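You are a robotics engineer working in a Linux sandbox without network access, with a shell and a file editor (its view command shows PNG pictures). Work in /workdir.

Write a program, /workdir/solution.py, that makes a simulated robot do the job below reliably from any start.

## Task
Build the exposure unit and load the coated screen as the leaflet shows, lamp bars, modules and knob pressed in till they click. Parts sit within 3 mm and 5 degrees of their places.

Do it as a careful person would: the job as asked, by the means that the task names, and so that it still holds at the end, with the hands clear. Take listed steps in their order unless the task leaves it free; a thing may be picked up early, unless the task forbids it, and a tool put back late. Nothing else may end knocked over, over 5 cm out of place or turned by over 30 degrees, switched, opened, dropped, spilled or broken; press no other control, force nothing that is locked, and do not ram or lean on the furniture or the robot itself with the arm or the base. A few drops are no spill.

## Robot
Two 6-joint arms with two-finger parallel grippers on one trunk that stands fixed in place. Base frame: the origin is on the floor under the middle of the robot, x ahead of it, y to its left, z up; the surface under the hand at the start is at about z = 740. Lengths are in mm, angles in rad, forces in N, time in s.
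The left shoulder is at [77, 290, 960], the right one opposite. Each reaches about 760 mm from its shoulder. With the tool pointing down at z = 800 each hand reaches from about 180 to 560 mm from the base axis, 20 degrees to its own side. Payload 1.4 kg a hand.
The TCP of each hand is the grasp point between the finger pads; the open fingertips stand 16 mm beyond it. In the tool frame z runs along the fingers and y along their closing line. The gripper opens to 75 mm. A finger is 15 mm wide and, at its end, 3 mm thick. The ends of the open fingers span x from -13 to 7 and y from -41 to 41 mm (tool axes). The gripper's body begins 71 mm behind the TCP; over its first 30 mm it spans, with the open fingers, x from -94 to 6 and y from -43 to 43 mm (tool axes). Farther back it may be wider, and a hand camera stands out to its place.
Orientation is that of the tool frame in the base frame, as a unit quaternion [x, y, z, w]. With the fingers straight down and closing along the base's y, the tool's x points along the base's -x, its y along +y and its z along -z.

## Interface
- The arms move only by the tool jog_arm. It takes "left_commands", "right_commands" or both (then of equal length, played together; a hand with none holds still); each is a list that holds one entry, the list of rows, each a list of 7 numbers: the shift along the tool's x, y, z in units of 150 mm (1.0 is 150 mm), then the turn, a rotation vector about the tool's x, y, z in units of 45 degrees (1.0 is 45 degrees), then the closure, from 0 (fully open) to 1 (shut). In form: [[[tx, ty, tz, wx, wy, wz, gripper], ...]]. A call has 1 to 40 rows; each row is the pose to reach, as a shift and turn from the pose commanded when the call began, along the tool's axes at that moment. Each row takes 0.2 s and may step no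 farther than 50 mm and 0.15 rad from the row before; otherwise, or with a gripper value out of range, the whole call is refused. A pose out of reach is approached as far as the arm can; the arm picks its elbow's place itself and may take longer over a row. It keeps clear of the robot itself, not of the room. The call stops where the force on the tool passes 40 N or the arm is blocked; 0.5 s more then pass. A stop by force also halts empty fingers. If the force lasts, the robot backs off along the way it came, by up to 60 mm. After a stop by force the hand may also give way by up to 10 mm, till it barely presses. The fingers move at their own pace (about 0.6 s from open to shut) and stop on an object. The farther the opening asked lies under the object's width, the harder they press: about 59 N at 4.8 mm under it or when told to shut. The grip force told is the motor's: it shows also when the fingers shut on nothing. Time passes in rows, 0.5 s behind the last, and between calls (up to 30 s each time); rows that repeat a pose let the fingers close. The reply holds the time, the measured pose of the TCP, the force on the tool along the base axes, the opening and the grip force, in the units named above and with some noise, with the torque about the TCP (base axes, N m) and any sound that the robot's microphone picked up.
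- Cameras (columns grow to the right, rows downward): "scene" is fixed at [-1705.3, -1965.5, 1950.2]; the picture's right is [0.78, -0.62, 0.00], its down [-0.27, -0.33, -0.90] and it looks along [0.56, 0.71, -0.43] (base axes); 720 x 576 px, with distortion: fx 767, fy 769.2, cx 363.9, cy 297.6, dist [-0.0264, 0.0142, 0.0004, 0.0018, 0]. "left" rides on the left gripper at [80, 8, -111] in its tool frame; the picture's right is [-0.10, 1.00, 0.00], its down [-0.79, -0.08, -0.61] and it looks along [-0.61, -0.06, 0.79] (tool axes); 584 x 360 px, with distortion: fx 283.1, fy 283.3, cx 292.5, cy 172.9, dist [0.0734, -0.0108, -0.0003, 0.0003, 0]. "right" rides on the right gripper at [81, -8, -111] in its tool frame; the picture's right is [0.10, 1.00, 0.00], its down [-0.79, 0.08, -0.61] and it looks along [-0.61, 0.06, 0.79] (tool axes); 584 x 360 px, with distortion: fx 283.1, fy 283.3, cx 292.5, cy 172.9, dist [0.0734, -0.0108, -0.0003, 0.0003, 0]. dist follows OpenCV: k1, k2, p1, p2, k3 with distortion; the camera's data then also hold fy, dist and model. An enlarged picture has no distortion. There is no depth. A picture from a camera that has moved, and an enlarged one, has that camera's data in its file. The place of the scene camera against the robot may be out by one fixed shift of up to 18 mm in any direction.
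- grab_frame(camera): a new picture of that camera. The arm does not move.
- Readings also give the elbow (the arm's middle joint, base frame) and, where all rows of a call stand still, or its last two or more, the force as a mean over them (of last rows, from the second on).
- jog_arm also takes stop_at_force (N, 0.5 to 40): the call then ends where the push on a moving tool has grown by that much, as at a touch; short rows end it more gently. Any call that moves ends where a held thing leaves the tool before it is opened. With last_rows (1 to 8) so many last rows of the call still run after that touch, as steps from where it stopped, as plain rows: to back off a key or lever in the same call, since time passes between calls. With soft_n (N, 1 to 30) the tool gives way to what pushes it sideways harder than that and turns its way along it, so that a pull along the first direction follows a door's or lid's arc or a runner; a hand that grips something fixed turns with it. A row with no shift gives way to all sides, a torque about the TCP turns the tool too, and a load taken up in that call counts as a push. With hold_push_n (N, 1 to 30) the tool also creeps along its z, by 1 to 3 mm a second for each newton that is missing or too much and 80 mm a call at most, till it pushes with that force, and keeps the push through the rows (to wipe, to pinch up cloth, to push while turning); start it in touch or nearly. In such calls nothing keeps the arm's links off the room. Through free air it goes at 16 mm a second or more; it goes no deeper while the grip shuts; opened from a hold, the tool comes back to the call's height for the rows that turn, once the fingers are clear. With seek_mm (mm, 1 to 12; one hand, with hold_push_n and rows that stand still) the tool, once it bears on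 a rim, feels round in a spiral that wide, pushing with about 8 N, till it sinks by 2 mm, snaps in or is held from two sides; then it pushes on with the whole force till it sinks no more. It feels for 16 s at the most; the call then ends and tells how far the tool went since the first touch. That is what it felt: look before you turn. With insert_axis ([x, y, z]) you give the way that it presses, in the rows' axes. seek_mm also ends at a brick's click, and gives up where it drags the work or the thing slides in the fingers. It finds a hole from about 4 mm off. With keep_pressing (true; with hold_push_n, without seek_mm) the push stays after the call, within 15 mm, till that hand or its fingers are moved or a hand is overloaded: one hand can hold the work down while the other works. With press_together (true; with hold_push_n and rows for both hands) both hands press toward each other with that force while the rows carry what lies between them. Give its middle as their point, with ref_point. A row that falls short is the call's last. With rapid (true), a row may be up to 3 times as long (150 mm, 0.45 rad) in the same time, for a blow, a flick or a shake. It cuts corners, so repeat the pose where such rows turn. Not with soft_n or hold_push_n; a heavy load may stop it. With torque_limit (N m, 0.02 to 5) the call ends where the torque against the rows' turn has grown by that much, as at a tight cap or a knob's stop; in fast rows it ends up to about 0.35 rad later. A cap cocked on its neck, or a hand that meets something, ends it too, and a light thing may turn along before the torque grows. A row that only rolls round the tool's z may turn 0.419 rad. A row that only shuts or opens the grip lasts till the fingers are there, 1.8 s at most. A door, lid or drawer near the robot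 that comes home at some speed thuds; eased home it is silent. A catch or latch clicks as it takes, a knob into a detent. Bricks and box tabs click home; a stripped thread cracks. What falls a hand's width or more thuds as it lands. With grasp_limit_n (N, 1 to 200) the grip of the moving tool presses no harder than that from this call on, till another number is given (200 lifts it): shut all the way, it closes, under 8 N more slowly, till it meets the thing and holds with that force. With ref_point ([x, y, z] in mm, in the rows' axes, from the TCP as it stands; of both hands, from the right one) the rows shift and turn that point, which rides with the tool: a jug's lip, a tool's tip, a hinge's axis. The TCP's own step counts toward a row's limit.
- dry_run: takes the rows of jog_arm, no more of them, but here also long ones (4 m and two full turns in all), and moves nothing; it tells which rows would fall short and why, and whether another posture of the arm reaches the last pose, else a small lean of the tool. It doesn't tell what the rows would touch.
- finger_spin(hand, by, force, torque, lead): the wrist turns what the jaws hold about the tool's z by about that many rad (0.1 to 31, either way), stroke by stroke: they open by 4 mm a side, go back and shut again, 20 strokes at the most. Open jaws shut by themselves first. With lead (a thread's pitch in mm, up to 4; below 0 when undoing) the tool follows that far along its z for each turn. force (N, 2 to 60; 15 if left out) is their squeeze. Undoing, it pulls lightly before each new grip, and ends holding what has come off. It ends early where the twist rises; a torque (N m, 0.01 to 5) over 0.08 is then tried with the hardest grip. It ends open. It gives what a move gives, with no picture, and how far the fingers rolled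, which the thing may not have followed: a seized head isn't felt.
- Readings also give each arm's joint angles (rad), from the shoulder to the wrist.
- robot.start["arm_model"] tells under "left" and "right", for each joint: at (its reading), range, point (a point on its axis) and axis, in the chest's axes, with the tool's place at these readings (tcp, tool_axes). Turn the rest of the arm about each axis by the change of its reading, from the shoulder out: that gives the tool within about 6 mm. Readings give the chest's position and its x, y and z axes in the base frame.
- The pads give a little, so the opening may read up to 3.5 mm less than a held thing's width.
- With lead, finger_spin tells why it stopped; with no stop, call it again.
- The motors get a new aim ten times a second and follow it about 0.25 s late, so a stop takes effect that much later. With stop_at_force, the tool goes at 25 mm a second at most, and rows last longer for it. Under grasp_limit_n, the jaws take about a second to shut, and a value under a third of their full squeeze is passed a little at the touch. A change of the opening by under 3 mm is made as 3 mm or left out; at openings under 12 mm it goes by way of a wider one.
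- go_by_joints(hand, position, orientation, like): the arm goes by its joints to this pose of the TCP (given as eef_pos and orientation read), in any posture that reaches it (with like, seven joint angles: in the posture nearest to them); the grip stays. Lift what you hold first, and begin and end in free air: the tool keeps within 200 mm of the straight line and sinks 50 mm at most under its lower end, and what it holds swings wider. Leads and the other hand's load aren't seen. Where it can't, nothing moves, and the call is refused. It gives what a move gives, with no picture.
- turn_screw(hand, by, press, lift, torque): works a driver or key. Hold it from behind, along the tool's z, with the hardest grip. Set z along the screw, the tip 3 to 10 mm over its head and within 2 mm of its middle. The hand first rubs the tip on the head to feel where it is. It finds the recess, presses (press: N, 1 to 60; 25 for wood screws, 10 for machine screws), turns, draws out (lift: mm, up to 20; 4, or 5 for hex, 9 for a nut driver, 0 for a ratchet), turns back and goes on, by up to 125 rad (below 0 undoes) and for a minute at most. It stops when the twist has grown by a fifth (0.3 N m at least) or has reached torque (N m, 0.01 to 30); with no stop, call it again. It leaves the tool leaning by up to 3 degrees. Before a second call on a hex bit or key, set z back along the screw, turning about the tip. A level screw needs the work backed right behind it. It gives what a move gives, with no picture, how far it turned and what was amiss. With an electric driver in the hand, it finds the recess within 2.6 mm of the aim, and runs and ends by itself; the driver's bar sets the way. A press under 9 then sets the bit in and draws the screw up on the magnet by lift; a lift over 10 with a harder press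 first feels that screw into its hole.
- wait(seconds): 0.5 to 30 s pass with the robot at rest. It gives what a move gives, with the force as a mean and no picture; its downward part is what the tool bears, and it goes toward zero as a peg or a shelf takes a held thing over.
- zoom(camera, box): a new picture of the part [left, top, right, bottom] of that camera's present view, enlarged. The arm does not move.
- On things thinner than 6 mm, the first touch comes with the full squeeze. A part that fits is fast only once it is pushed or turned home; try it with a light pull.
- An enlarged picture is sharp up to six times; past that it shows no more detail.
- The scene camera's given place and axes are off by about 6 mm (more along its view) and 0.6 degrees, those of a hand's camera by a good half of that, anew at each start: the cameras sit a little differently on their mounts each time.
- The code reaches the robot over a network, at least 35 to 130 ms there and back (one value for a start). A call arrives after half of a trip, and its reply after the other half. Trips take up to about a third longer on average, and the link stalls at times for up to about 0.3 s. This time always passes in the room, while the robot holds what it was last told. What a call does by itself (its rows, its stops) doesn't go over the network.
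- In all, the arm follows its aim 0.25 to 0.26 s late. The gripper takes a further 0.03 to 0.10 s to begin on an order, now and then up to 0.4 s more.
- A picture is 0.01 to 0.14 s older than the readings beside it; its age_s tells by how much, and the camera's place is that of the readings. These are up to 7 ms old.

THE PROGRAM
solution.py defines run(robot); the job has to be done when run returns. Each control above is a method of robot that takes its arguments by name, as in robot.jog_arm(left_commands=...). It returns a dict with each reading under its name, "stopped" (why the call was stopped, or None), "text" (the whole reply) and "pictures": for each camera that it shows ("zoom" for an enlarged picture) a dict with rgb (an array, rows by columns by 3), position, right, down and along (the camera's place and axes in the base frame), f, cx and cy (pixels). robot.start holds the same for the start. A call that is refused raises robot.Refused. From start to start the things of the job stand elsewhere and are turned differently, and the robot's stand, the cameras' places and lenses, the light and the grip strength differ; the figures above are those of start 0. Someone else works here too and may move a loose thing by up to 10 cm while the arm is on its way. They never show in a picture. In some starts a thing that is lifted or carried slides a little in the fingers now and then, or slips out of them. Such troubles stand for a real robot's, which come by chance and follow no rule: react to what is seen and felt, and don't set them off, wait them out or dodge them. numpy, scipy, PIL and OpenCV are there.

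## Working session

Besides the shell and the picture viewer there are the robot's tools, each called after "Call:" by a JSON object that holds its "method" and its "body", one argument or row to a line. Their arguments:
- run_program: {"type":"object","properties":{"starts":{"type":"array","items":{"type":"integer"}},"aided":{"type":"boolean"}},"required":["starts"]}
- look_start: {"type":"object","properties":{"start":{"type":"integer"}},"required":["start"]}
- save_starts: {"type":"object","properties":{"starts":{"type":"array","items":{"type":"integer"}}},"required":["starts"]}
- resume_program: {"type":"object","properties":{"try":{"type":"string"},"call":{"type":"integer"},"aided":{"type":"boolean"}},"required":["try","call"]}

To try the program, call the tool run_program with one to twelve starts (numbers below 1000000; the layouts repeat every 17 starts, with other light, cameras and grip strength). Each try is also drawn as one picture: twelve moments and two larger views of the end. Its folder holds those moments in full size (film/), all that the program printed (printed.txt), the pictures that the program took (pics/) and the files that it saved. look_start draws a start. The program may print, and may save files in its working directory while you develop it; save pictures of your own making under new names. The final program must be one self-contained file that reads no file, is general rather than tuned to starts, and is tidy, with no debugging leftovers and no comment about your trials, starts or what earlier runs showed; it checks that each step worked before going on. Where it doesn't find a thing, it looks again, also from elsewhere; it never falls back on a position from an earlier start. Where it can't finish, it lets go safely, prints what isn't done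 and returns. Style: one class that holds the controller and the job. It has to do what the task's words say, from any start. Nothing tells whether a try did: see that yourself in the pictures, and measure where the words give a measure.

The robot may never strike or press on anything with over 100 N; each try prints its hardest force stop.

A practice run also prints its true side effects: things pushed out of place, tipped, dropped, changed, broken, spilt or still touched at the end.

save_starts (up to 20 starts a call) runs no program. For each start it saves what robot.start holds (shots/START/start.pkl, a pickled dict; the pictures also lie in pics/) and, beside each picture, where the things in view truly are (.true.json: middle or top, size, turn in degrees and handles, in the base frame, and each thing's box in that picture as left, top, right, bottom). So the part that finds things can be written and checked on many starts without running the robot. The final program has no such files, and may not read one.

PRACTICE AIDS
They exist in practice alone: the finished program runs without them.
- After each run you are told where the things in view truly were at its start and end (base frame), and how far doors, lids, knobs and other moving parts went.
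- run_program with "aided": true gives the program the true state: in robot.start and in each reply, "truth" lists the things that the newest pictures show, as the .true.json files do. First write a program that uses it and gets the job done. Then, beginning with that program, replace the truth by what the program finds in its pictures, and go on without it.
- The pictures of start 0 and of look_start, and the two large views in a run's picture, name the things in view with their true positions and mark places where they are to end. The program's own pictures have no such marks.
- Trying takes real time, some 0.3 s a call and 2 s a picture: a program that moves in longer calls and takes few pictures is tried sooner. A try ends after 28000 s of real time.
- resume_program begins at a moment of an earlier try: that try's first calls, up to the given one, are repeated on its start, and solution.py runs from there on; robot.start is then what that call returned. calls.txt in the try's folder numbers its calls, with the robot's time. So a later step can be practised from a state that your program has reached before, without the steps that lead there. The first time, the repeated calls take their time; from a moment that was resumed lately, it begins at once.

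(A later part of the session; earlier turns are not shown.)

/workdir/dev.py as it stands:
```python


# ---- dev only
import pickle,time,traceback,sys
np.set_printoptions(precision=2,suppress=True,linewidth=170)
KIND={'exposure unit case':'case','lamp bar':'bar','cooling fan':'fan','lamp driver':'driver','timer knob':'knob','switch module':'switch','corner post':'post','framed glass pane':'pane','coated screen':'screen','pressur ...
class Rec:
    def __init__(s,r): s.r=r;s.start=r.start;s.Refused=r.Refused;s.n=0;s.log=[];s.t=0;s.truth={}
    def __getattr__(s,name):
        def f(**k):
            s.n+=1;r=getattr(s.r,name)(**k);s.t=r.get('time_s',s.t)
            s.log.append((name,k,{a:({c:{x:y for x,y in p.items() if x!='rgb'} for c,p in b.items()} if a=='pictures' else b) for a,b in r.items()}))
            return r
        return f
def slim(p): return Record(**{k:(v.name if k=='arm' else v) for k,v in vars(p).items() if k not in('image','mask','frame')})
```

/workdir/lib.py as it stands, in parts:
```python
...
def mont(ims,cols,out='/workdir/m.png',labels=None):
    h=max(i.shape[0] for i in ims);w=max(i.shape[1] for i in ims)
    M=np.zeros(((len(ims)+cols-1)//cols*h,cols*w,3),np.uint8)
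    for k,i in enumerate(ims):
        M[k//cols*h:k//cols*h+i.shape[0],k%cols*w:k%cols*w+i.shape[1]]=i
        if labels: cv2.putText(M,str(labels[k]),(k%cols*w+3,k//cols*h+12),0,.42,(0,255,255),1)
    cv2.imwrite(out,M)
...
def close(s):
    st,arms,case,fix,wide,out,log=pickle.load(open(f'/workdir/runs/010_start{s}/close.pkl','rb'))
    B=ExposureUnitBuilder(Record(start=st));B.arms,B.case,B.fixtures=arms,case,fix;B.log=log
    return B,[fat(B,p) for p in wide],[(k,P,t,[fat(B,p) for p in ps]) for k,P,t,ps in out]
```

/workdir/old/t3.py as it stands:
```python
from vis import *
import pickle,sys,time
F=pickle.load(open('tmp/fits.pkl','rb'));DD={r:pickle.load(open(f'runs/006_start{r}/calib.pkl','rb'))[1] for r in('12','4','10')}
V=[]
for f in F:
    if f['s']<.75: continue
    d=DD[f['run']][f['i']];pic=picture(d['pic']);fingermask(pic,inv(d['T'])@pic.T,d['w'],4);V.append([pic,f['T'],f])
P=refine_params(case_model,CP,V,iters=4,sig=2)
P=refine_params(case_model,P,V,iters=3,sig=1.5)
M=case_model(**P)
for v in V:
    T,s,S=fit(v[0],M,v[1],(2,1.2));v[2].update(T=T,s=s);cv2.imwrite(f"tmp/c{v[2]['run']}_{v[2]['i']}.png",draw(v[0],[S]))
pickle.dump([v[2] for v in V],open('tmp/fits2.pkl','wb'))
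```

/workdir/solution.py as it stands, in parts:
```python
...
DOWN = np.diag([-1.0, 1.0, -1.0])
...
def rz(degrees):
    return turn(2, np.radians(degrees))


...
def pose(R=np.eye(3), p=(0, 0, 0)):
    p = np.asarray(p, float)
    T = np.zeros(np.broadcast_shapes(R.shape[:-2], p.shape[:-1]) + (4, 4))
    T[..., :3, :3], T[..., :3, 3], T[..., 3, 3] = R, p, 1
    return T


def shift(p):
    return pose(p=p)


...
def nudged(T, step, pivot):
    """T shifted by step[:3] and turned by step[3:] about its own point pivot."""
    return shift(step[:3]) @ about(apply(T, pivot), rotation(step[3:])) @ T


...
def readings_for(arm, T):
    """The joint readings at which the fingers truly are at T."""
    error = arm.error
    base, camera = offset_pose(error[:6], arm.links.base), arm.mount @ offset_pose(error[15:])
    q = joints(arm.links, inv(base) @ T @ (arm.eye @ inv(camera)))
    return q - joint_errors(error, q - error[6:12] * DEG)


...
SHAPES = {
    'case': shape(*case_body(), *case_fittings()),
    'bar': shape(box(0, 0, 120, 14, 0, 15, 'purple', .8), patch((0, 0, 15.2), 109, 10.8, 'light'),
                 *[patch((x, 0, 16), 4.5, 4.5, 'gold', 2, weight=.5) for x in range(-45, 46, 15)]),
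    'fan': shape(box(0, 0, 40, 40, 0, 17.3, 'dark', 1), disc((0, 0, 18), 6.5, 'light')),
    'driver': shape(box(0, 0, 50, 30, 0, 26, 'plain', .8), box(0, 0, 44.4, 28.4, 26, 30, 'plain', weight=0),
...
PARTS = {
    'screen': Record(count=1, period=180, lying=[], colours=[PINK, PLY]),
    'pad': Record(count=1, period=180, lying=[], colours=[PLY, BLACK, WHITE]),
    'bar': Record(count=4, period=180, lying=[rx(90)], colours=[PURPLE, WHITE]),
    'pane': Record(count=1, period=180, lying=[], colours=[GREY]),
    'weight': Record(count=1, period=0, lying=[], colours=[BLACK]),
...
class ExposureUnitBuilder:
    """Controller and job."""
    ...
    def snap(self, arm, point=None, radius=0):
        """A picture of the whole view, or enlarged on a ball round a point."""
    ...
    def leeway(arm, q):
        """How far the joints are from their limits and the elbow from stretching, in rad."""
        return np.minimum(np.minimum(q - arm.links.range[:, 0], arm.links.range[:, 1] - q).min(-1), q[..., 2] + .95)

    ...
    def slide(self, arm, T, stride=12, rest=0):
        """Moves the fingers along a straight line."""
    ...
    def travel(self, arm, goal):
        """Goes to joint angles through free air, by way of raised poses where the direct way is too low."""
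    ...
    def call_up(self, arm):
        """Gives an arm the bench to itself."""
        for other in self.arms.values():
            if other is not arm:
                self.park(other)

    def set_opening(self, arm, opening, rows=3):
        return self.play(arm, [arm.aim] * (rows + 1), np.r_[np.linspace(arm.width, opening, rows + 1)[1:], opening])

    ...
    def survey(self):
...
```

```bash
cd /workdir; cat t3.py t7.py tab.py; ls runs shots; python3 tab.py | cut -c1-400 | head -60
```

```text
from lib import *
ims=[];lab=[]
for s in map(int,sys.argv[2:]):
    B,P,truth=load(s);S=[p for p in P if p.kind=='survey'];c=[t for t in truth if 'case' in t['name']][0];off=B.case.T[:3,3]+19*Z-c['centre']
    B.find_fixtures(S);print('==',s,off,[(f.kind,f.T[:2,3].round()) for f in B.fixtures][:1])
    for kind,part in PARTS.items():
        t=time.time();h='left' if kind in('screen','pane','post') else 'right';y=B.case.T[1,3]
        reg=np.array([[230,y-100],[770,y+500]]) if h=='left' else np.array([[230,y-520],[770,y+20]])
        F=B.search([p for p in S if p.arm.name==h],kind,reg);o=[]
        for n,f in enumerate(F[:part.count+1]):
            ce=apply(f.T,SHAPES[kind].centre);tr=min([t for t in truth if KIND.get(t['name'])==kind],key=lambda t:norm(ce-off-t['centre']),default=None)
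            e=norm(ce-off-tr['centre']) if tr else -1
            o.append('%s%.2f/c%.2f/%.1f/%d e%d'%('|| '*(n==part.count),f.score,f.colour,f.share,f.merit,e)+(' T%d:%d'%(np.degrees(np.arccos(f.T[2,2])),tr['tilt'] if tr else -1) if n<part.count else ''))
            if n<part.count:
                B.things.append(Record(kind=kind,T=f.T,seat=None))
                if e>15 or e<0 or kind in('knob','driver'):ims.append(draw(max(f.matches,key=lambda m:m.share).picture,[f],4,200));lab.append(f'{s} {kind}')
        print(kind,'%.0fs'%(time.time()-t),'  '.join(o))
mont(ims,8,sys.argv[1],lab)
from lib import *
MD={
'bar':(lambda h,r,sl,sw,sz,p,lw,lz:shape(box(0,0,120,14,0,h,'purple',r),patch((0,0,sz),sl,sw,'light'),*[patch((k*p,0,lz),lw,lw,'gold',2) for k in range(-3,4)]),dict(h=14.5,r=.8,sl=109,sw=10.8,sz=15,p=15,lw=4.5,lz=16)),
'switch':(lambda h,r,R,t,r2:shape(box(0,0,24,24,0,h,'red',r),cylinder(0,0,R,h,t,'plain',r2)),dict(h=20,r=1,R=7.6,t=23,r2=1)),
'fan':(lambda h,r,R,hz,Ro:shape(box(0,0,40,40,0,h,'dark',r),disc((0,0,hz),R,'light'),disc((0,0,h),Ro,'dark')),dict(h=17.3,r=1,R=6.5,hz=18,Ro=17.7)),
'knob':(lambda R,h,R2,r,t,Rt,Rh:shape(cylinder(0,0,R,0,h,'plain',0),cylinder(0,0,R2,h,t,'steel',r),disc((0,0,t),Rt,'light'),disc((0,0,0),Rh,'dark',-Z)),dict(R=11,h=13,R2=10,r=1.5,t=19,Rt=9.5,Rh=3.4)),
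'weight':(lambda R,r,h:shape(cylinder(0,0,26,0,h,'dark',r),disc((0,0,h),R,'dark')),dict(R=8.3,r=0,h=22)),
'post':(lambda h,R,r,R0,t:shape(cylinder(0,0,R0,0,h,'dark',r),cylinder(0,0,R,h,t,'steel',.7)),dict(h=56,R=3,r=0,R0=8,t=63)),
'pad':(lambda h1,h2,R,r,i,t:shape(box(0,0,120-i,90-i,0,h1,'dark',0,5),box(0,0,120,90,h1,h2,'plain',r,5),cylinder(0,0,R,h2,t,'steel',1.5)),dict(h1=16,h2=21,R=7,r=.7,i=0,t=62)),
'screen':(lambda r,z,h,a:shape(*frame(154,124,h,'plain',r),patch((0,0,z),126+a,96+a,'purple',5),box(0,0,150,120,-1,z,'purple',weight=0)),dict(r=.7,z=1,h=18,a=0)),
'pane':(lambda r,R,h:shape(*frame(186,156,h,'plain',r),*[disc((s*86,u*71,h),R,'dark') for s in(-1,1) for u in(-1,1)]),dict(r=.3,R=4,h=12)),
'driver':(lambda h,r,p,fw,fl,t,ll,lh,lz:shape(box(0,0,50,30,0,h,'plain',r),patch((0,0,h),50-r*.6,30-r*.6,'light'),*[box(k*p,0,fw,fl,h,t,'plain',0,5) for k in range(-3,4)],*[patch((0,15*s,lz),ll,lh,'light',axes=(X,Z,s*Y)) for s in(1,-1)]),dict(h=25,r=.8,p=7.1,fw=1.8,fl=28.4,t=30,ll=42,lh=11,lz=12)),
}
D=[close(s) for s in(0,5,6,8,13,16)];ims=[];rng=np.random.default_rng(0)
for kind in sys.argv[2:]:
    fn,P0=MD[kind];P=np.array(list(P0.values()),float);Ts={}
    for rep in range(2):
      M=SHAPES[kind]=fn(*P);G=[];sc=[]
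      for n,(B,W,O) in enumerate(D):
        for j,(k,c,t,ps) in enumerate([o for o in O if o[0]==kind][:2]):
            V=B.views(ps,kind,shift(c))
            if not rep:
                F=B.search(ps,kind,c[:2]+np.array([[-25],[25]]))
                if t and t['tilt']<30:F+=[fit(V,M,pose(rz(t['yaw']),c-M.centre+rng.normal(0,[4,4,.5])),stiffness(10,10,2,*[1+t['tilt']]*2,3),(4,3,2,1.3,.8,.5),slack=.8) for _ in range(8)]
                if not F:continue
                Ts[n,j]=max(F,key=lambda f:f.merit).T
            if (n,j) not in Ts:continue
            f=fit(V,M,Ts[n,j],stiffness(10,10,5,10,10,10),(2,1.3,.8,.5,.4),slack=.8);sc.append(f.score)
            G+=[Record(views=[v],T=(T:=shift(m.A[:3,:3].T@m.slip)@f.T),expected=T,prior=stiffness(.7,.7,.7,.3,.3,.3),arg=0) for m in f.matches for v in V if v[0] is m.picture and f.score>.55]
      P,sd=refine(lambda P,a:fn(*P),P,G,1,3,(.8,.5,.3))
    print(kind,np.array(sc),', '.join('%s=%.2f%s'%(k,p,'?'*int(s>.15)) for k,p,s in zip(P0,P,sd)))
    ims+=[draw(g.views[0][0],[g.f],1.5,250) for g in G[::max(1,len(G)//7)][:7]]
mont(ims,7,sys.argv[1])
import json,pickle,sys
for s in range(17):
    T={}
    for c in ['scene','left','right']:
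        for t in json.load(open(f'shots/{s}/pics/000_{c}.true.json'))['things']:
            T[(t['name'],tuple(t.get('centre',t.get('top',[]))))]=t
    d=pickle.load(open(f'shots/{s}/start.pkl','rb'))
    print('==',s,d['pictures']['scene']['position'],d['pictures']['scene']['f'],d['pictures']['left']['f'],d['chest position'])
    out=[]
    for k in sorted(T):
        t=T[k]
        ex={a:b for a,b in t.items() if a not in('name','centre','size','yaw','tilt','foot_top_z','box')}
        out.append('%s(%d,%d,%d y%d%s)%s'%(t['name'].split()[-1],*t['centre'],t['yaw'],' T%d'%t['tilt'] if t['tilt'] else '',ex or ''))
    print(' '.join(out))
runs:
002_start1
003_start1
004_start1
005_start1
006_start10
006_start12
006_start4
007_start2
008_start2
009_start0
009_start1
009_start13
009_start14
009_start15
009_start16
009_start5
009_start6
009_start7
009_start9
010_start0
010_start13
010_start16
010_start5
010_start6
010_start8

shots:
0
1
10
11
12
13
14
15
16
2
3
4
5
6
7
8
9
== 0 [-1705.3 -1965.5  1950.2] 767.0 283.1 [-0.1, 0.1, 960.2]
screen(349,394,758 y-135) fan(266,-359,756 y-161 T17) post(290,234,780 y-90) post(298,181,748 y-171 T90) post(381,253,780 y-90) post(509,194,767 y175 T51) case(464,43,759 y-92) pane(592,409,755 y-39) bar(302,-247,757 y179) bar(397,-190,757 y-90) bar(441,-190,757 y-90) bar(485,-190,757 y-90) driver(637,-384,758 y-149 T16) pad(570,-190,780 y-90) weight(418,-314,760 y-16) module(520,-347,760 y-56)
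== 1 [-1288.2 -1242.6  2299.7] 745.4 283.1 [0.2, 0.1, 960.0]
screen(363,396,758 y-84) fan(343,-261,758 y-174) post(290,237,780 y-17) post(368,211,771 y-28) post(415,195,748 y6 T90) post(482,241,780 y17) case(533,40,759 y-92) pane(552,382,755 y7) bar(319,-135,757 y-32) bar(369,-311,757 y180) bar(422,-398,747 y-10 T90) bar(485,-190,757 y-90) driver(498,-306,764 y47) pad(570,-190,780 y-90) weight(624,-380,757 y-143 T16) module(445,-191,760 y-173)
== 2 [  275.4 -1030.3  1780.8] 389.7 283.1 [0.0, 0.1, 960.0]
screen(419,506,758 y90) fan(474,-294,758 y-84) post(311,461,771 y98) post(343,234,748 y0 T90) post(453,388,780 y-59) post(499,310,780 y-92) case(490,104,759 y-89) pane(626,487,755 y155) bar(335,-79,754 y-60 T6) bar(356,-218,757 y-8) bar(482,-163,757 y-84) bar(526,-159,757 y-84) driver(554,-324,764 y-25) pad(610,-150,780 y-84) weight(687,-323,758 y-16 T16) module(376,-327,760 y-176)
== 3 [ -75.1  558.  2231.3] 459.1 283.1 [0.0, 0.1, 960.0]
screen(408,393,758 y-89) fan(481,-293,758 y-179) post(314,384,771 y-28) post(316,233,771 y72) post(387,280,780 y60) post(436,266,780 y-89) case(482,48,759 y-94) pane(587,412,755 y-79) bar(338,-146,757 y103) bar(406,-198,757 y-89) bar(450,-198,757 y-89) bar(538,-196,757 y-89) driver(337,-379,764 y-176) pad(623,-194,780 y-89) weight(658,-320,760 y-12) module(554,-330,760 y-94)
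== 4 [-1007.5  -824.6  2243.6] 490.3 283.1 [0.1, -0.2, 959.9]
screen(333,453,758 y101) fan(430,-385,755 y68 T15) post(302,214,771 y21) post(393,247,780 y-155) post(486,290,780 y-39) post(558,318,780 y60) case(450,50,759 y-90) pane(570,450,755 y83) bar(310,-154,757 y-180) bar(391,-193,757 y-90) bar(435,-192,757 y-90) bar(479,-192,757 y-90) driver(311,-382,762 y-49 T16) pad(577,-174,780 y83) weight(533,-330,760 y11) module(368,-286,760 y35)
== 5 [-1572.6 -1097.   2061.6] 767.0 283.1 [0.1, 0.0, 960.1]
screen(377,588,758 y-109) fan(407,-218,756 y-78 T18) post(385,362,771 y-106) post(454,469,780 y171) post(670,360,771 y53) case(530,210,759 y-89) pane(650,562,755 y-172) bar(297,-177,747 y-88 T90) bar(340,-10,757 y-144) bar(444,-31,757 y-92) bar(513,-14,757 y62) driver(674,-151,763 y8 T19) pad(617,-39,780 y-92) weight(644,-224,759 y135 T20) module(560,-160,760 y-21) knob(499,-238,751 y3 T90)
== 6 [-775.7  598.1 2006.2] 444.5 283.1 [0.1, -0.1, 960.0]
screen(405,330,758 y-90) fan(466,-402,758 y93) post(310,342,771 y170) post(311,226,771 y-44) post(517,146,770 y-13 T37) post(561,147,770 y-128 T52) case(531,-1,759 y-90) pane(590,295,755 y-90) bar(332,-176,757 y118) bar(407,-282,757 y-98) bar(482,-280,757 y74) bar(534,-271,757 y-103) driver(526,-388,764 y-94) pad(614,-263,780 y-94) weight(592,-413,760 y-150) module(361,-406,760 y112)
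== 7 [-366.5 -844.8 1935.1] 430.0 283.1 [-0.1, -0.0, 960.0]
screen(412,574,758 y-91) fan(368,-81,758 y44) post(315,558,771 y59) post(350,387,771 y136) post(413,383,771 y-3) post(441,435,780 y-135) case(512,195,759 y-89) pane(615,583,755 y81) bar(354,25,757 y118) bar(447,-40,757 y-90) bar(491,-40,757 y-90) bar(535,-40,757 y-90) driver(543,-191,764 y28) pad(615,-58,780 y-74) weight(691,-196,757 y65 T14) module(328,-182,760 y133)
== 8 [-163.2 -934.  1981.4] 408.9 283.1 [0.1, 0.3, 960.1]
screen(397,435,758 y72) fan(662,-371,758 y-147) post(349,205,771 y64) post(386,268,780 y-143) post(461,211,771 y88) post(563,290,780 y106) case(500,50,759 y-90) pane(606,419,755 y-15) bar(341,-194,757 y-89) bar(449,-211,757 y-93) bar(493,-213,757 y-93) bar(537,-215,757 y-93) driver(401,-240,764 y-103) pad(621,-219,780 y-93) weight(387,-366,760 y-171) module(517,-350,760 y-155)
== 9 [ -396.2 -1162.9  2182.7] 565.6 283.1 [0.1, -0.0, 959.9]
screen(378,532,758 y-116) fan(330,-22,758 y13) post(334,266,771 y-17) post(409,344,767 y-125 T51) post(594,378,780 y-70) post(634,416,780 y71) case(509,236,759 y0) pane(617,578,755 y-41) bar(400,-57,757 y-89) bar(444,-56,757 y-89) bar(490,-65,757 y85) bar(532,-54,757 y-89) driver(460,-166,764 y147) pad(617,-51,780 y-89) weight(622,-223,760 y101) module(443,-231,760 y138)
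== 10 [-843.6 -987.6 2258.6] 603.2 283.1 [-0.1, -0.0, 960.0]
screen(355,380,758 y-90) fan(577,-382,758 y52) post(279,182,748 y-1 T90) post(345,280,780 y-109) post(573,222,780 y34) case(477,25,759 y0) pane(567,406,755 y149) bar(359,-205,757 y-90) bar(403,-205,757 y-90) bar(443,-176,757 y-77) bar(491,-205,757 y-90) driver(289,-352,764 y-104) pad(576,-204,780 y-90) weight(554,-314,760 y1) module(616,-291,760 y-74) knob(392,-381,758 y133)
== 11 [-509.  -780.9 2032.8] 463.5 283.1 [0.3, 0.1, 959.8]
screen(378,533,758 y97) fan(497,-282,758 y3) post(334,417,780 y66) post(338,372,780 y92) post(393,269,771 y-54) post(453,320,780 y-74) case(567,105,759 y-88) pane(602,517,755 y44) bar(340,-58,754 y-90 T6) bar(388,-157,757 y-87) bar(432,-154,757 y-87) bar(520,-149,757 y-87) driver(328,-321,764 y-167) pad(605,-144,780 y-87) weight(575,-330,759 y76 T21) module(468,-330,760 y58)
== 12 [-1112.1  -921.8  2137.8] 523.4 283.1 [0.2, -0.1, 959.9]
screen(355,330,758 y-90) fan(390,-354,758 y90) post(262,278,771 y-123) post(266,345,771 y-157) post(326,208,780 y-120) post(421,192,780 y3) case(356,-1,759 y-100) pane(548,351,755 y62) bar(314,-287,757 y-92) bar(353,-240,757 y-90) bar(397,-240,757 y-90) bar(441,-240,757 y-90) driver(417,-434,761 y-44 T14) pad(570,-240,780 y-90) weight(571,-409,760 y-159) module(286,-388,760 y5)
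== 13 [   94.4 -1203.8  1629.1] 379.5 283.1 [-0.0, 0.0, 959.9]
screen(352,463,758 y179) fan(403,-373,758 y167) post(345,178,748 y-4 T90) post(393,322,780 y-15) post(493,210,780 y-88) post(593,216,780 y-119) case(425,42,759 y20) pane(584,410,755 y-141) bar(393,-196,757 y-96) bar(414,-320,757 y-178) bar(437,-201,757 y-96) bar(528,-236,757 y-83) driver(306,-316,764 y-115) pad(626,-263,779 y175 T8) weight(610,-378,758 y168 T18) module(339,-401,752 y-16 T90)
== 14 [ -119.  -1558.   1829.2] 489.4 283.1 [0.1, -0.0, 959.9]
screen(397,406,758 y6) fan(689,-377,755 y-115 T14) post(356,274,780 y-17) post(475,147,771 y147 T51) post(588,147,770 y-169 T48) post(690,251,771 y101) case(500,0,759 y-90) pane(635,374,755 y10) bar(359,-225,757 y-85) bar(403,-240,757 y-90) bar(490,-203,757 y-148) bar(521,-418,757 y-177) driver(537,-354,764 y133) pad(620,-240,780 y-90) weight(620,-370,760 y-90) module(422,-351,760 y145)
== 15 [-636.2 -773.2 2045.1] 477.3 283.1 [0.0, 0.2, 960.0]
screen(353,408,758 y-94) fan(388,-308,758 y-168) post(319,213,771 y151) post(425,294,780 y-31) post(491,288,780 y-56) post(525,238,780 y-114) case(488,47,759 y90) pane(582,428,755 y132) bar(301,-139,757 y110) bar(350,-201,757 y-87) bar(420,-220,757 y54) bar(482,-195,757 y-87) driver(508,-297,764 y22) pad(567,-191,780 y-87) weight(637,-306,758 y-31 T16) module(293,-321,760 y-96)
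== 16 [   83.6 -1071.5  1865.3] 390.6 283.1 [0.1, -0.0, 959.9]
screen(398,394,758 y166) fan(684,-422,753 y-49 T14) post(419,209,780 y-71) post(488,229,780 y-56) post(500,268,780 y70) post(542,285,780 y87) case(542,5,759 y-86) pane(615,401,755 y-11) bar(333,-210,757 y-130) bar(432,-238,757 y-89) bar(476,-238,757 y-89) bar(520,-237,757 y-89) driver(561,-345,764 y44) pad(605,-235,780 y-89) weight(449,-384,760 y-53) module(579,-439,752 y169 T90)
```

View /workdir/start0/pics/000_scene.png

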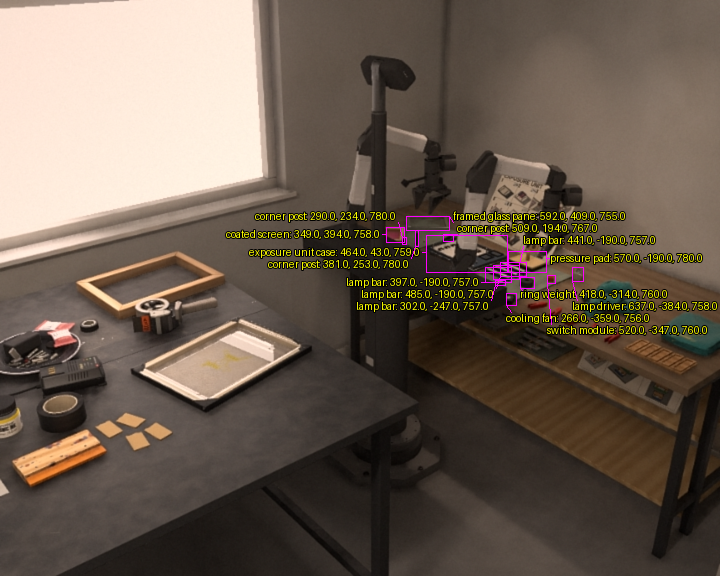

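```bash
cd /workdir; ls runs/010_start0 runs/010_start0/film | head -40; ls old pics tmp
```

```text
runs/010_start0:
calls.txt
close.pkl
film
film.png
pics
printed.txt
solution.py

runs/010_start0/film:
00_0s.png
01_12s.png
02_31s.png
03_47s.png
04_69s.png
05_81s.png
06_101s.png
07_116s.png
08_138s.png
09_156s.png
10_184s.png
11_202s.png
old:
ak.py
ba.py
ex1.py
ex2.py
ex3.py
ex4.py
ex5.py
ex_base.py
kin.py
t.py
t2.py
t3.py
t4.py
t5.py
t6.py
vis.py

pics:

tmp:
27.png
28.png
29.png
30.png
58.png
59.png
60.png
all.py
c10_0.png
c10_1.png
c10_10.png
c10_11.png
c10_12.png
c10_13.png
c10_14.png
c10_15.png
c10_16.png
c10_17.png
c10_18.png
c10_19.png
c10_2.png
c10_20.png
c10_21.png
c10_22.png
c10_23.png
c10_24.png
c10_25.png
c10_26.png
c10_27.png
c10_28.png
c10_29.png
c10_3.png
c10_30.png
c10_31.png
c10_32.png
c10_33.png
c10_34.png
c10_35.png
c10_36.png
c10_37.png
c10_38.png
c10_39.png
c10_4.png
c10_40.png
c10_41.png
c10_42.png
c10_43.png
c10_44.png
c10_45.png
c10_46.png
c10_47.png
c10_48.png
c10_49.png
c10_5.png
c10_50.png
c10_51.png
c10_52.png
c10_53.png
c10_54.png
c10_55.png
c10_56.png
c10_57.png
c10_58.png
c10_59.png
c10_6.png
c10_60.png
c10_61.png
c10_7.png
c10_8.png
c10_9.png
c12_0.png
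c12_1.png
c12_10.png
c12_11.png
c12_12.png
c12_13.png
c12_14.png
c12_15.png
c12_16.png
c12_17.png
c12_18.png
c12_19.png
c12_2.png
c12_20.png
c12_21.png
c12_22.png
c12_23.png
c12_24.png
c12_25.png
c12_26.png
c12_27.png
c12_28.png
c12_29.png
c12_3.png
c12_30.png
c12_31.png
c12_32.png
c12_33.png
c12_34.png
c12_35.png
c12_36.png
c12_37.png
c12_38.png
c12_39.png
c12_4.png
c12_40.png
c12_41.png
c12_42.png
c12_43.png
c12_44.png
c12_45.png
c12_46.png
c12_47.png
c12_48.png
c12_49.png
c12_5.png
c12_50.png
c12_51.png
c12_52.png
c12_53.png
c12_54.png
c12_55.png
c12_56.png
c12_57.png
c12_58.png
c12_59.png
c12_6.png
c12_60.png
c12_61.png
c12_7.png
c12_8.png
c12_9.png
c4_0.png
c4_1.png
c4_10.png
c4_11.png
c4_12.png
c4_13.png
c4_14.png
c4_15.png
c4_16.png
c4_17.png
c4_18.png
c4_19.png
c4_2.png
c4_20.png
c4_21.png
c4_22.png
c4_23.png
c4_24.png
c4_25.png
c4_26.png
c4_27.png
c4_28.png
c4_29.png
c4_3.png
c4_30.png
c4_31.png
c4_32.png
c4_33.png
c4_34.png
c4_35.png
c4_36.png
c4_37.png
c4_38.png
c4_39.png
c4_4.png
c4_40.png
c4_41.png
c4_42.png
c4_43.png
c4_44.png
c4_45.png
c4_46.png
c4_47.png
c4_48.png
c4_49.png
c4_5.png
c4_50.png
c4_51.png
c4_52.png
c4_53.png
c4_54.png
c4_55.png
c4_56.png
c4_57.png
c4_58.png
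c4_59.png
c4_6.png
c4_60.png
c4_61.png
c4_7.png
c4_8.png
c4_9.png
cal0.pkl
cal1.pkl
cal13.pkl
cal14.pkl
cal15.pkl
cal16.pkl
cal5.pkl
cal6.pkl
cal7.pkl
cal9.pkl
fits.pkl
fits2.pkl
o1
o2
obs0.pkl
obs1.pkl
obs13.pkl
obs14.pkl
obs15.pkl
obs16.pkl
obs5.pkl
obs6.pkl
obs7.pkl
obs9.pkl
p00.png
p01.png
p02.png
p03.png
p04.png
p05.png
p06.png
p07.png
p08.png
p09.png
p10.png
p11.png
p12.png
p13.png
p14.png
p15.png
p16.png
p17.png
p18.png
p19.png
p20.png
p21.png
p22.png
p23.png
p24.png
p25.png
p26.png
p27.png
p28.png
p29.png
p30.png
p31.png
p32.png
p33.png
p34.png
p35.png
p36.png
q00.png
q01.png
q02.png
q03.png
q04.png
q05.png
q06.png
q07.png
q08.png
q09.png
q10.png
q11.png
q12.png
q13.png
q14.png
q15.png
q16.png
q17.png
q18.png
q19.png
q20.png
q21.png
q22.png
q23.png
q24.png
q25.png
q26.png
q27.png
q28.png
q29.png
q30.png
q31.png
q32.png
q33.png
q34.png
q35.png
q36.png
q37.png
q38.png
q39.png
q40.png
q41.png
q42.png
q43.png
q44.png
th0.pkl
th1.pkl
th13.pkl
th14.pkl
th15.pkl
th16.pkl
th5.pkl
th6.pkl
th7.pkl
th9.pkl
```

```bash
cd /workdir; rm -f tmp/c*_*.png tmp/p??.png tmp/q??.png tmp/[0-9]*.png; cat > t8.py <<'E'
from lib import *
B,W,O=close(0)
mont([p.rgb[...,::-1] for p in W],3)
print(W[0].rgb.shape)
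for l in B.log[:3]: print(l[0],{k:v for k,v in l[2].items() if k not in('truth','pictures')}, list(l[2].get('pictures',{})))
print(B.log[0][2].get('truth'))
E
python3 t8.py | cut -c1-2500; cat runs/010_start0/printed.txt; head -8 runs/010_start0/calls.txt | cut -c1-200
```

```text
(359, 584, 3)
jog_arm {'stopped': None, 'text': "time_s: 2.6\nleft_eef_pos: [267.2, 442.6, 959.0]\nleft_orientation: [-0.301, 0.953, 0.003, 0.0]\nleft_ft_force: [2.5, 1.1, 2.5]\nleft_torque: [-0.01, 0.02, 0.06]\nleft_width: 75.0\nleft_grasp_force: 0.0\nleft_joint angles: [-0.602, 0.091, 0.0, 1.813, 1.236, 1.576, 0.01]\nleft_elbow: [96.0, 325.1, 1223.2]\nright_eef_pos: [255.9, -473.2, 991.6]\nright_orientation: [0.0, 1.0, -0.008, 0.001]\nright_ft_force: [-0.1, 0.0, 0.6]\nright_torque: [0.05, -0.05, -0.03]\nright_width: 75.0\nright_grasp_force: 0.1\nright_joint angles: [-0.62, 0.08, 0.0, 1.696, 1.354, 1.583, -0.62]\nright_elbow: [93.9, -324.1, 1222.9]\nleft joints allow a turn about the tool's z of: [2.094, -2.094]\nchest position: [-0.1, 0.1, 960.2]\nchest axes: [[1.0, 0.0, 0.0], [0.0, 1.0, 0.0], [0.0, 0.0, 1.0]]", 'time_s': 2.6, 'left_eef_pos': [267.2, 442.6, 959.0], 'left_orientation': [-0.301, 0.953, 0.003, 0.0], 'left_ft_force': [2.5, 1.1, 2.5], 'left_torque': [-0.01, 0.02, 0.06], 'left_width': 75.0, 'left_grasp_force': 0.0, 'left_joint angles': [-0.602, 0.091, 0.0, 1.813, 1.236, 1.576, 0.01], 'left_elbow': [96.0, 325.1, 1223.2], 'right_eef_pos': [255.9, -473.2, 991.6], 'right_orientation': [0.0, 1.0, -0.008, 0.001], 'right_ft_force': [-0.1, 0.0, 0.6], 'right_torque': [0.05, -0.05, -0.03], 'right_width': 75.0, 'right_grasp_force': 0.1, 'right_joint angles': [-0.62, 0.08, 0.0, 1.696, 1.354, 1.583, -0.62], 'right_elbow': [93.9, -324.1, 1222.9], "left joints allow a turn about the tool's z of":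 [2.094, -2.094], 'chest position': [-0.1, 0.1, 960.2], 'chest axes': [[1.0, 0.0, 0.0], [0.0, 1.0, 0.0], [0.0, 0.0, 1.0]]} []
jog_arm {'stopped': None, 'text': "time_s: 4.5\nleft_eef_pos: [267.0, 442.6, 958.8]\nleft_orientation: [-0.302, 0.953, 0.003, -0.001]\nleft_ft_force: [1.4, 0.9, 0.2]\nleft_torque: [0.03, 0.04, -0.02]\nleft_width: 75.0\nleft_grasp_force: 0.0\nleft_joint angles: [-0.602, 0.093, 0.0, 1.813, 1.236, 1.576, 0.012]\nleft_elbow: [96.0, 325.1, 1223.2]\nright_eef_pos: [263.3, -443.0, 960.4]\nright_orientation: [0.3, 0.954, -0.001, -0.001]\nright_ft_force: [1.6, -3.4, 1.2]\nright_torque: [0.02, 0.02, 0.05]\nright_width: 75.0\nright_grasp_force: 0.0\nright_joint angles: [-0.611, 0.082, 0.0, 1.819, 1.243, 1.574, -0.002]\nright_elbow: [93.9, -324.1, 1222.9]\nright joints allow a turn about the tool's z of: [2.094, -2.094]\nchest position: [-0.1, 0.1, 960.2]\nchest axes: [[1.0, 0.0, 0.0], [0.0, 1.0, 0.0], [0.0, 0.0, 1.0]]", 'time_s': 4.5, 'left_eef_pos': [267.0, 442.6, 958.8], 'left_orientation': [-0.302, 0.953, 0.003, -0.001], 'left_ft_force': [1.4, 0.9, 0.2], 'left_torque': [0.03, 0.04, -0.02], 'left_width': 75.0, 'left_grasp_force': 0.0, 'left_joint angles': [-0.602, 0.093, 0.0, 1.813, 1.236, 1.576, 0.012], 'left_elbow': [96.0, 325.1, 1223.2], 'right_eef_pos': [263.3, -443.0, 960.4], 'right_orientation': [0.3, 0.954, -0.001, -0.001], 'right_ft_force': [1.6, -3.4, 1.2], 'right_torque': [0.02, 0.02, 0.05], 'right_width': 75.0, 'right_grasp_force': 0.0, 'right_joint angles': [-0.611, 0.082, 0.0, 1.819, 1.243, 1.574, -0.002], 'right_elbow': [93.9, -324.1, 1222.9], "right joints allow a turn about the tool's z of": [2.094, -2.094], 'chest position': [-0.1, 0.1, 960.2], 'chest axes': [[1.0, 0.0, 0.0], [0.0, 1.0, 0.0], [0.0, 0.0, 1.0]]} []
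jog_arm {'stopped': None, 'text': "time_s: 6.1\nleft_eef_pos: [282.8, 382.9, 960.0]\nleft_orientation: [-0.175, 0.984, -0.002, 0.0]\nleft_ft_force: [1.2, 1.8, 0.6]\nleft_torque: [0.01, -0.04, -0.03]\nleft_width: 0.0\nleft_grasp_force: 45.2\nleft_joint angles: [-0.358, 0.04, 0.0, 1.864, 1.239, 1.567, -0.005]\nleft_elbow: [89.0, 311.1, 1223.8]\nright_eef_pos: [263.5, -443.4, 960.2]\nright_orientation: [0.301, 0.954, -0.002, -0.001]\nright_ft_force: [0.2, -2.1, 0.0]\nright_torque: [-0.01, -0.01, 0.03]\nright_width: 75.0\nright_grasp_force: 0.1\nright_joint angles: [-0.611, 0.082, 0.0, 1.819, 1.241, 1.574, -0.002]\nright_elbow: [93.9, -324.1, 1222.9]\nleft joints allow a turn about the tool's z of: [2.094, -2.094]\nchest position: [-0.1, 0.1, 960.2]\nchest axes: [[1.0, 0.0, 0.0], [0.0, 1.0, 0.0], [0.0, 0.0, 1.0]]", 'time_s': 6.1, 'left_eef_pos': [282.8, 382.9, 960.0], 'left_orientation': [-0.175, 0.984, -0.002, 0.0], 'left_ft_force': [1.2, 1.8, 0.6], 'left_torque': [0.01, -0.04, -0.03], 'left_width': 0.0, 'left_grasp_force': 45.2, 'left_joint angles': [-0.358, 0.04, 0.0, 1.864, 1.239, 1.567, -0.005], 'left_elbow': [89.0, 311.1, 1223.8], 'right_eef_pos': [263.5, -443.4, 960.2], 'right_orientation': [0.301, 0.954, -0.002, -0.001], 'right_ft_force': [0.2, -2.1, 0.0], 'right_torque': [-0.01, -0.01, 0.03], 'right_width': 75.0, 'right_grasp_force': 0.1, 'right_joint angles': [-0.611, 0.082, 0.0, 1.819, 1.241, 1.574, -0.002], 'right_elbow': [93.9, -324.1, 1222.9], "left joints allow a turn about the tool's z of": [2.094, -2.094], 'chest position': [-0.1, 0.1, 960.2], 'chest axes': [[1.0, 0.0, 0.0], [0.0, 1.0, 0.0], [0.0, 0.0, 1.0]]} []
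[{'name': 'exposure unit case', 'centre': [464.0, 43.0, 759.0], 'size': [280.0, 190.0, 38.0], 'yaw': -92.0, 'tilt': 0, 'foot_top_z': [740.0, 778.0]}, {'name': 'corner post', 'centre': [509.0, 194.0, 767.0], 'size': [16.0, 16.0, 63.0], 'yaw': 175.0, 'tilt': 51, 'foot_top_z': [740.0, 793.0]}, {'name': 'corner post', 'centre': [381.0, 253.0, 780.0], 'size': [16.0, 16.0, 63.0], 'yaw': -90.0, 'tilt': 0, 'foot_top_z': [749.0, 812.0]}, {'name': 'corner post', 'centre': [298.0, 181.0, 748.0], 'size': [16.0, 16.0, 63.0], 'yaw': -171.0, 'tilt': 90, 'foot_top_z': [738.0, 758.0]}, {'name': 'corner post', 'centre': [290.0, 234.0, 780.0], 'size': [16.0, 16.0, 63.0], 'yaw': -90.0, 'tilt': 0, 'foot_top_z': [749.0, 812.0]}, {'name': 'framed glass pane', 'centre': [592.0, 409.0, 755.0], 'size': [186.0, 156.0, 12.0], 'yaw': -39.0, 'tilt': 0, 'foot_top_z': [749.0, 761.0]}, {'name': 'coated screen', 'centre': [349.0, 394.0, 758.0], 'size': [154.0, 124.0, 18.0], 'yaw': -135.0, 'tilt': 0, 'foot_top_z': [749.0, 767.0]}, {'name': 'pressure pad', 'centre': [570.0, -190.0, 780.0], 'size': [120.0, 90.0, 62.0], 'yaw': -90.0, 'tilt': 0, 'foot_top_z': [749.0, 811.0]}, {'name': 'ring weight', 'centre': [418.0, -314.0, 760.0], 'size': [52.0, 52.0, 22.0], 'yaw': -16.0, 'tilt': 0, 'foot_top_z': [749.0, 771.0]}, {'name': 'lamp bar', 'centre': [485.0, -190.0, 757.0], 'size': [120.0, 14.0, 16.0], 'yaw': -90.0, 'tilt': 0, 'foot_top_z': [749.0, 765.0]}, {'name': 'lamp bar', 'centre': [441.0, -190.0, 757.0], 'size': [120.0, 14.0, 16.0], 'yaw': -90.0, 'tilt': 0, 'foot_top_z': [749.0, 765.0]}, {'name': 'lamp bar', 'centre': [397.0, -190.0, 757.0], 'size': [120.0, 14.0, 16.0], 'yaw': -90.0, 'tilt': 0, 'foot_top_z': [749.0, 765.0]}, {'name': 'lamp bar', 'centre': [302.0, -247.0, 757.0], 'size': [120.0, 14.0, 16.0],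 'yaw': 179.0, 'tilt': 0, 'foot_top_z': [749.0, 765.0]}, {'name': 'lamp driver', 'centre': [637.0, -384.0, 758.0], 'size': [50.0, 30.0, 30.0], 'yaw': -149.0, 'tilt': 16, 'foot_top_z': [740.0, 777.0]}, {'name': 'cooling fan', 'centre': [266.0, -359.0, 756.0], 'size': [40.0, 40.0, 18.0], 'yaw': -161.0, 'tilt': 17, 'foot_top_z': [740.0, 772.0]}, {'name': 'switch module', 'centre': [520.0, -347.0, 760.0], 'size': [24.0, 24.0, 23.0], 'yaw': -56.0, 'tilt': 0, 'foot_top_z': [749.0, 772.0]}]
survey 82.9 8.916375945999999
[0.81 3.78 0.  ]
201.6
1 2.6 s jog_arm
2 4.5 s jog_arm
3 6.1 s jog_arm
4 6.1 s zoom
5 8.1 s jog_arm
6 8.2 s zoom
7 10.1 s jog_arm
8 10.2 s zoom
```

View /workdir/m.png

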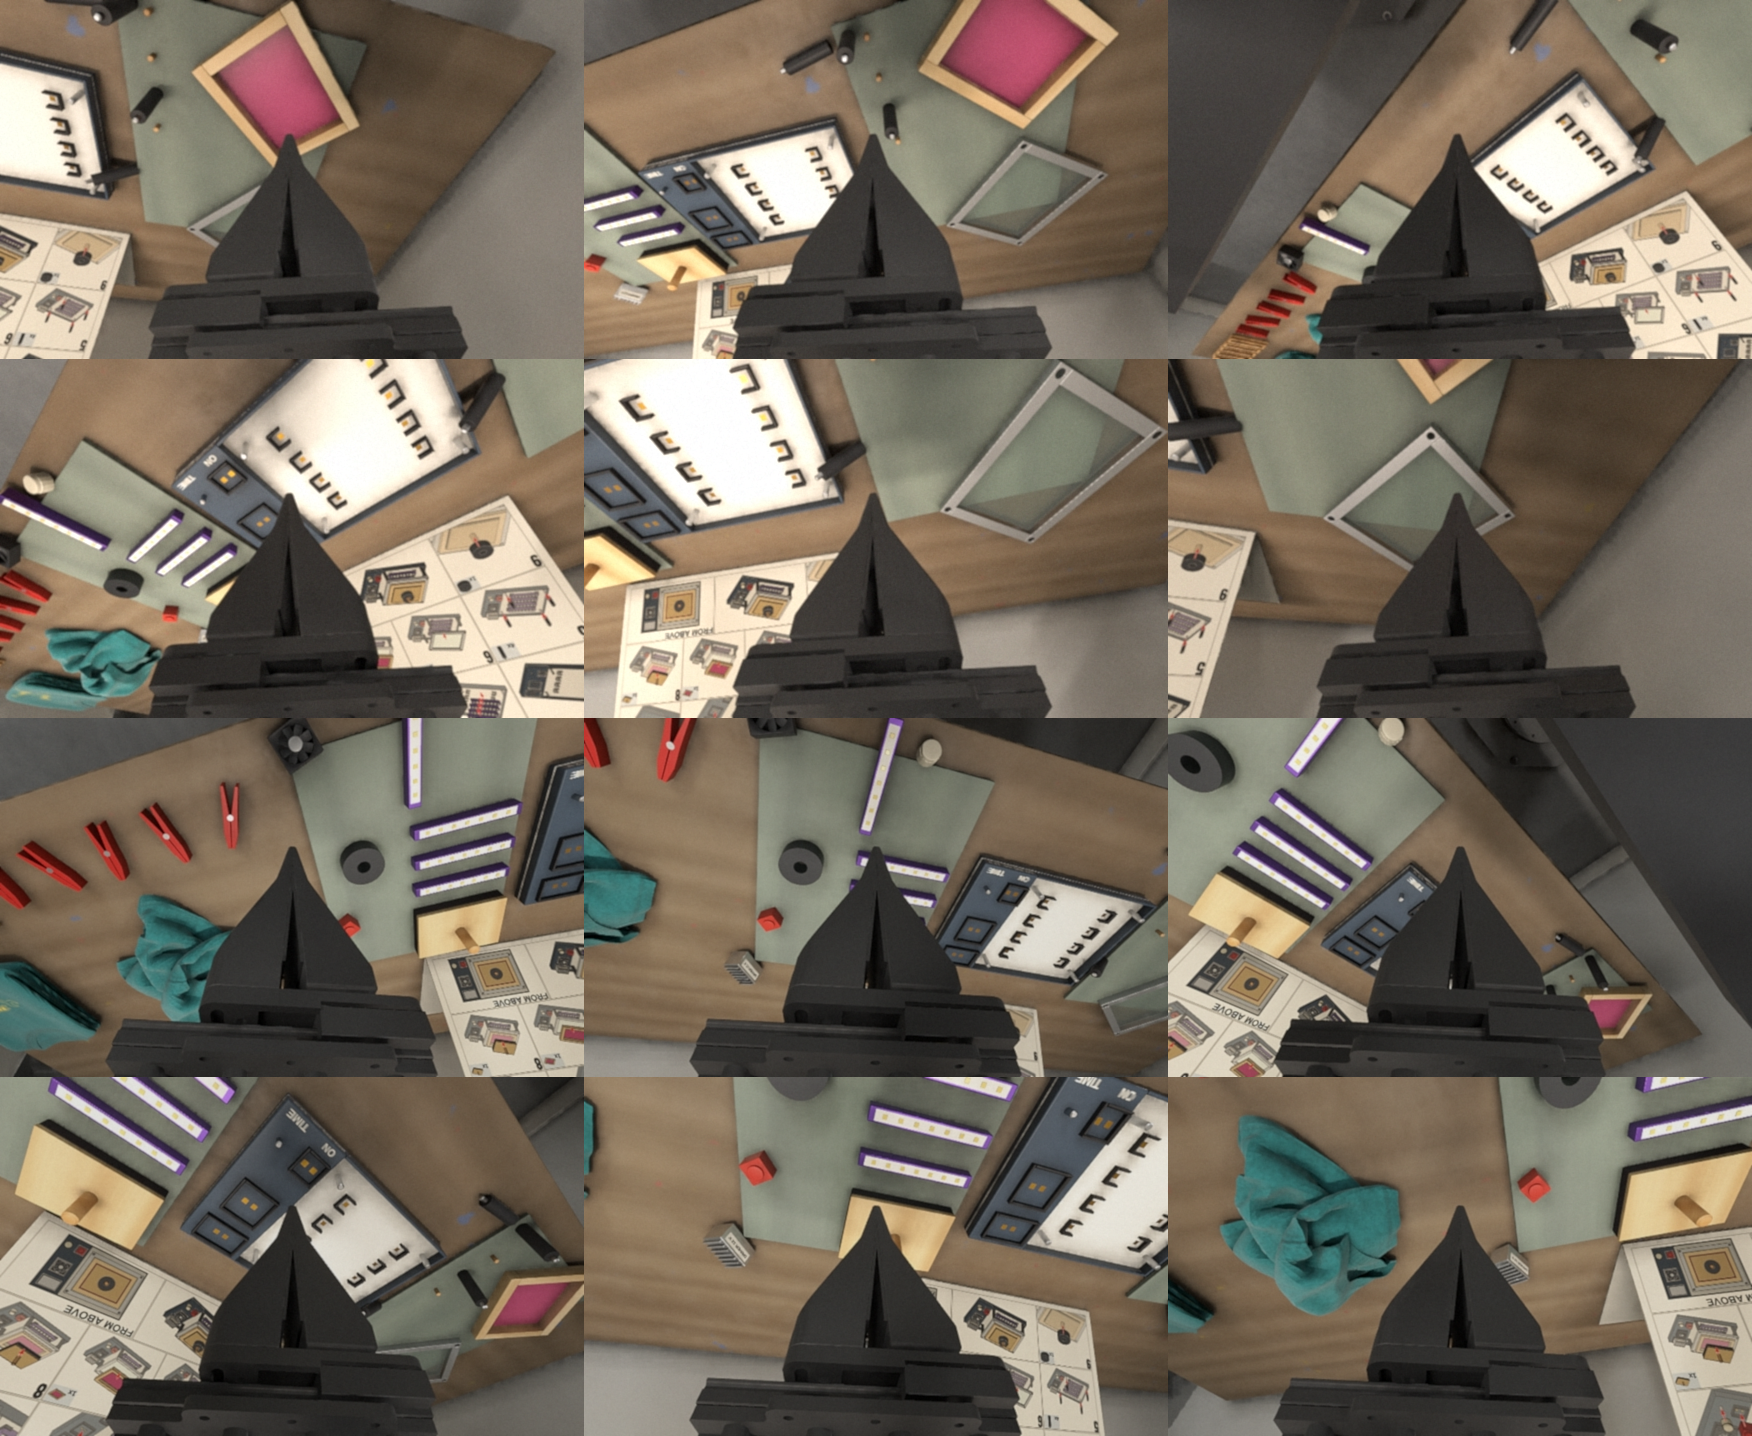

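```bash
cd /workdir; cat > x2.py <<'E'
def say(tag,r,h): print(tag,r['time_s'],r[h+'_eef_pos'],'F',r[h+'_ft_force'],'w',r[h+'_width'],r[h+'_grasp_force'],r['stopped'],[l for l in r['text'].split('\n') if not l.startswith(('left','right','chest','time'))])
def run(robot):
    R=Rec(robot);B=ExposureUnitBuilder(R);out=[]
    try:
        wide=B.survey();arm=B.arms['left'];B.call_up(arm)
        tr=list({(t['name'],tuple(t['centre'])):t for d in [l[2] for l in R.log]+[R.start] for t in d.get('truth',[])}.values())
        c=[t for t in tr if 'case' in t['name']][0];off=B.case.T[:3,3]+19*Z-c['centre'];print(off)
        for t in tr:
            if KIND.get(t['name']) in PARTS: k=KIND[t['name']];B.things.append(Record(kind=k,T=pose(rz(t['yaw']),off+t['centre']-SHAPES[k].centre),seat=None))
        G=max([B.case.T@pose(rz(a)@DOWN,(10,-93.5,32)) for a in(0,180)],key=lambda T:B.leeway(arm,readings_for(arm,T)))
        arm.opening=22;B.travel(arm,readings_for(arm,shift(50*Z)@G))
        rng=np.random.default_rng(0);H=shift(50*Z)@G
        for k in range(70):
            s=[1,2,4,10][k%4];T=nudged(H,rng.normal(0,1,6)*[s,s,s,s*.004,s*.004,s*.004],(0,0,0));q0=arm.q
            r=B.slide(arm,T,6,k%3==0);out.append((q0,arm.aim,arm.q,r['left_joint angles'],r['left_ft_force']))
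        B.slide(arm,H);B.snap(arm);say('down',B.slide(arm,G,10,1),'left');say('shut',B.set_opening(arm,0),'left');B.snap(arm)
        for d in(40,80,130):say('pull',B.slide(arm,shift(-d*X)@G,6,2),'left')
        say('open',B.set_opening(arm,22),'left');B.slide(arm,shift([-130,0,100])@G);B.snap(arm)
    except Exception: traceback.print_exc(file=sys.stdout)
    pickle.dump(out,open('lag.pkl','wb'))
E
cat src/*.py dev.py x2.py > solution.py
```

```text
(no output)
```

Call:
{"method": "run_program", "body": {
  "starts": [16],
  "aided": true
}}

```text
start 16: the program ran to its end; ended at 103 s after 61 calls; force stops 0; side effects: none; picture: runs/011_start16/film.png
truly, at the start (base frame, mm): exposure unit case middle [542.0, 5.0, 759.0], turned -86.0 degrees; corner post middle [500.0, 268.0, 780.0], turned 70.0 degrees; corner post middle [419.0, 209.0, 780.0], turned -71.0 degrees; corner post middle [488.0, 229.0, 780.0], turned -56.0 degrees; corner post middle [542.0, 285.0, 780.0], turned 87.0 degrees; framed glass pane middle [615.0, 401.0, 755.0], turned -11.0 degrees; coated screen middle [398.0, 394.0, 758.0], turned 166.0 degrees; pressure pad middle [605.0, -235.0, 780.0], turned -89.0 degrees; ring weight middle [449.0, -384.0, 760.0], turned -53.0 degrees; lamp bar middle [520.0, -237.0, 757.0], turned -89.0 degrees; lamp bar middle [476.0, -238.0, 757.0], turned -89.0 degrees; lamp bar middle [432.0, -238.0, 757.0], turned -89.0 degrees; lamp bar middle [333.0, -210.0, 757.0], turned -130.0 degrees; lamp driver middle [561.0, -345.0, 764.0], turned 44.0 degrees; cooling fan middle [684.0, -422.0, 753.0], turned -49.0 degrees; switch module middle [579.0, -439.0, 752.0], turned 169.0 degrees
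truly, at the end (base frame, mm): exposure unit case middle [542.0, 5.0, 759.0], turned -86.0 degrees; corner post middle [419.0, 209.0, 780.0], turned -71.0 degrees; framed glass pane middle [615.0, 401.0, 755.0], turned -11.0 degrees; coated screen middle [398.0, 394.0, 758.0], turned 166.0 degrees; pressure pad middle [605.0, -235.0, 780.0], turned -89.0 degrees; ring weight middle [449.0, -384.0, 760.0], turned -53.0 degrees; lamp bar middle [520.0, -237.0, 757.0], turned -89.0 degrees; lamp bar middle [476.0, -238.0, 757.0], turned -89.0 degrees; lamp bar middle [432.0, -238.0, 757.0], turned -89.0 degrees; lamp bar middle [333.0, -210.0, 757.0], turned -130.0 degrees; lamp driver middle [561.0, -345.0, 764.0], turned 44.0 degrees; cooling fan middle [684.0, -422.0, 753.0], turned -49.0 degrees; switch module middle [579.0, -439.0, 752.0], turned 169.0 degrees; timer knob middle [340.0, -365.0, 758.0], turned -61.0 degrees; red peg middle [370.0, -500.0, 748.0], turned -20.0 degrees; red peg middle [370.0, -578.0, 748.0], turned 10.0 degrees
[4.03 1.23 0.  ]
Traceback (most recent call last):
  File "solution.py", line 1079, in run
    r=B.slide(arm,T,6,k%3==0);out.append((q0,arm.aim,arm.q,r['left_joint angles'],r['left_ft_force']))
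  File "solution.py", line 939, in slide
    raise Setback(f'the {arm.name} arm cannot follow a line')
<run_path>.Setback: the left arm cannot follow a line
```

```bash
cd /workdir; sed -i 's/G=max(\[B.case.T@pose(rz(a)@DOWN,(10,-93.5,32)) for a in(0,180)\]/G=max([B.case.T@pose(rz(a)@ry(t)@DOWN,(10,-93.5,32)) for a in(0,180) for t in(-25,0,25)]/' x2.py; cat src/*.py dev.py x2.py > solution.py
```

```text
(no output)
```

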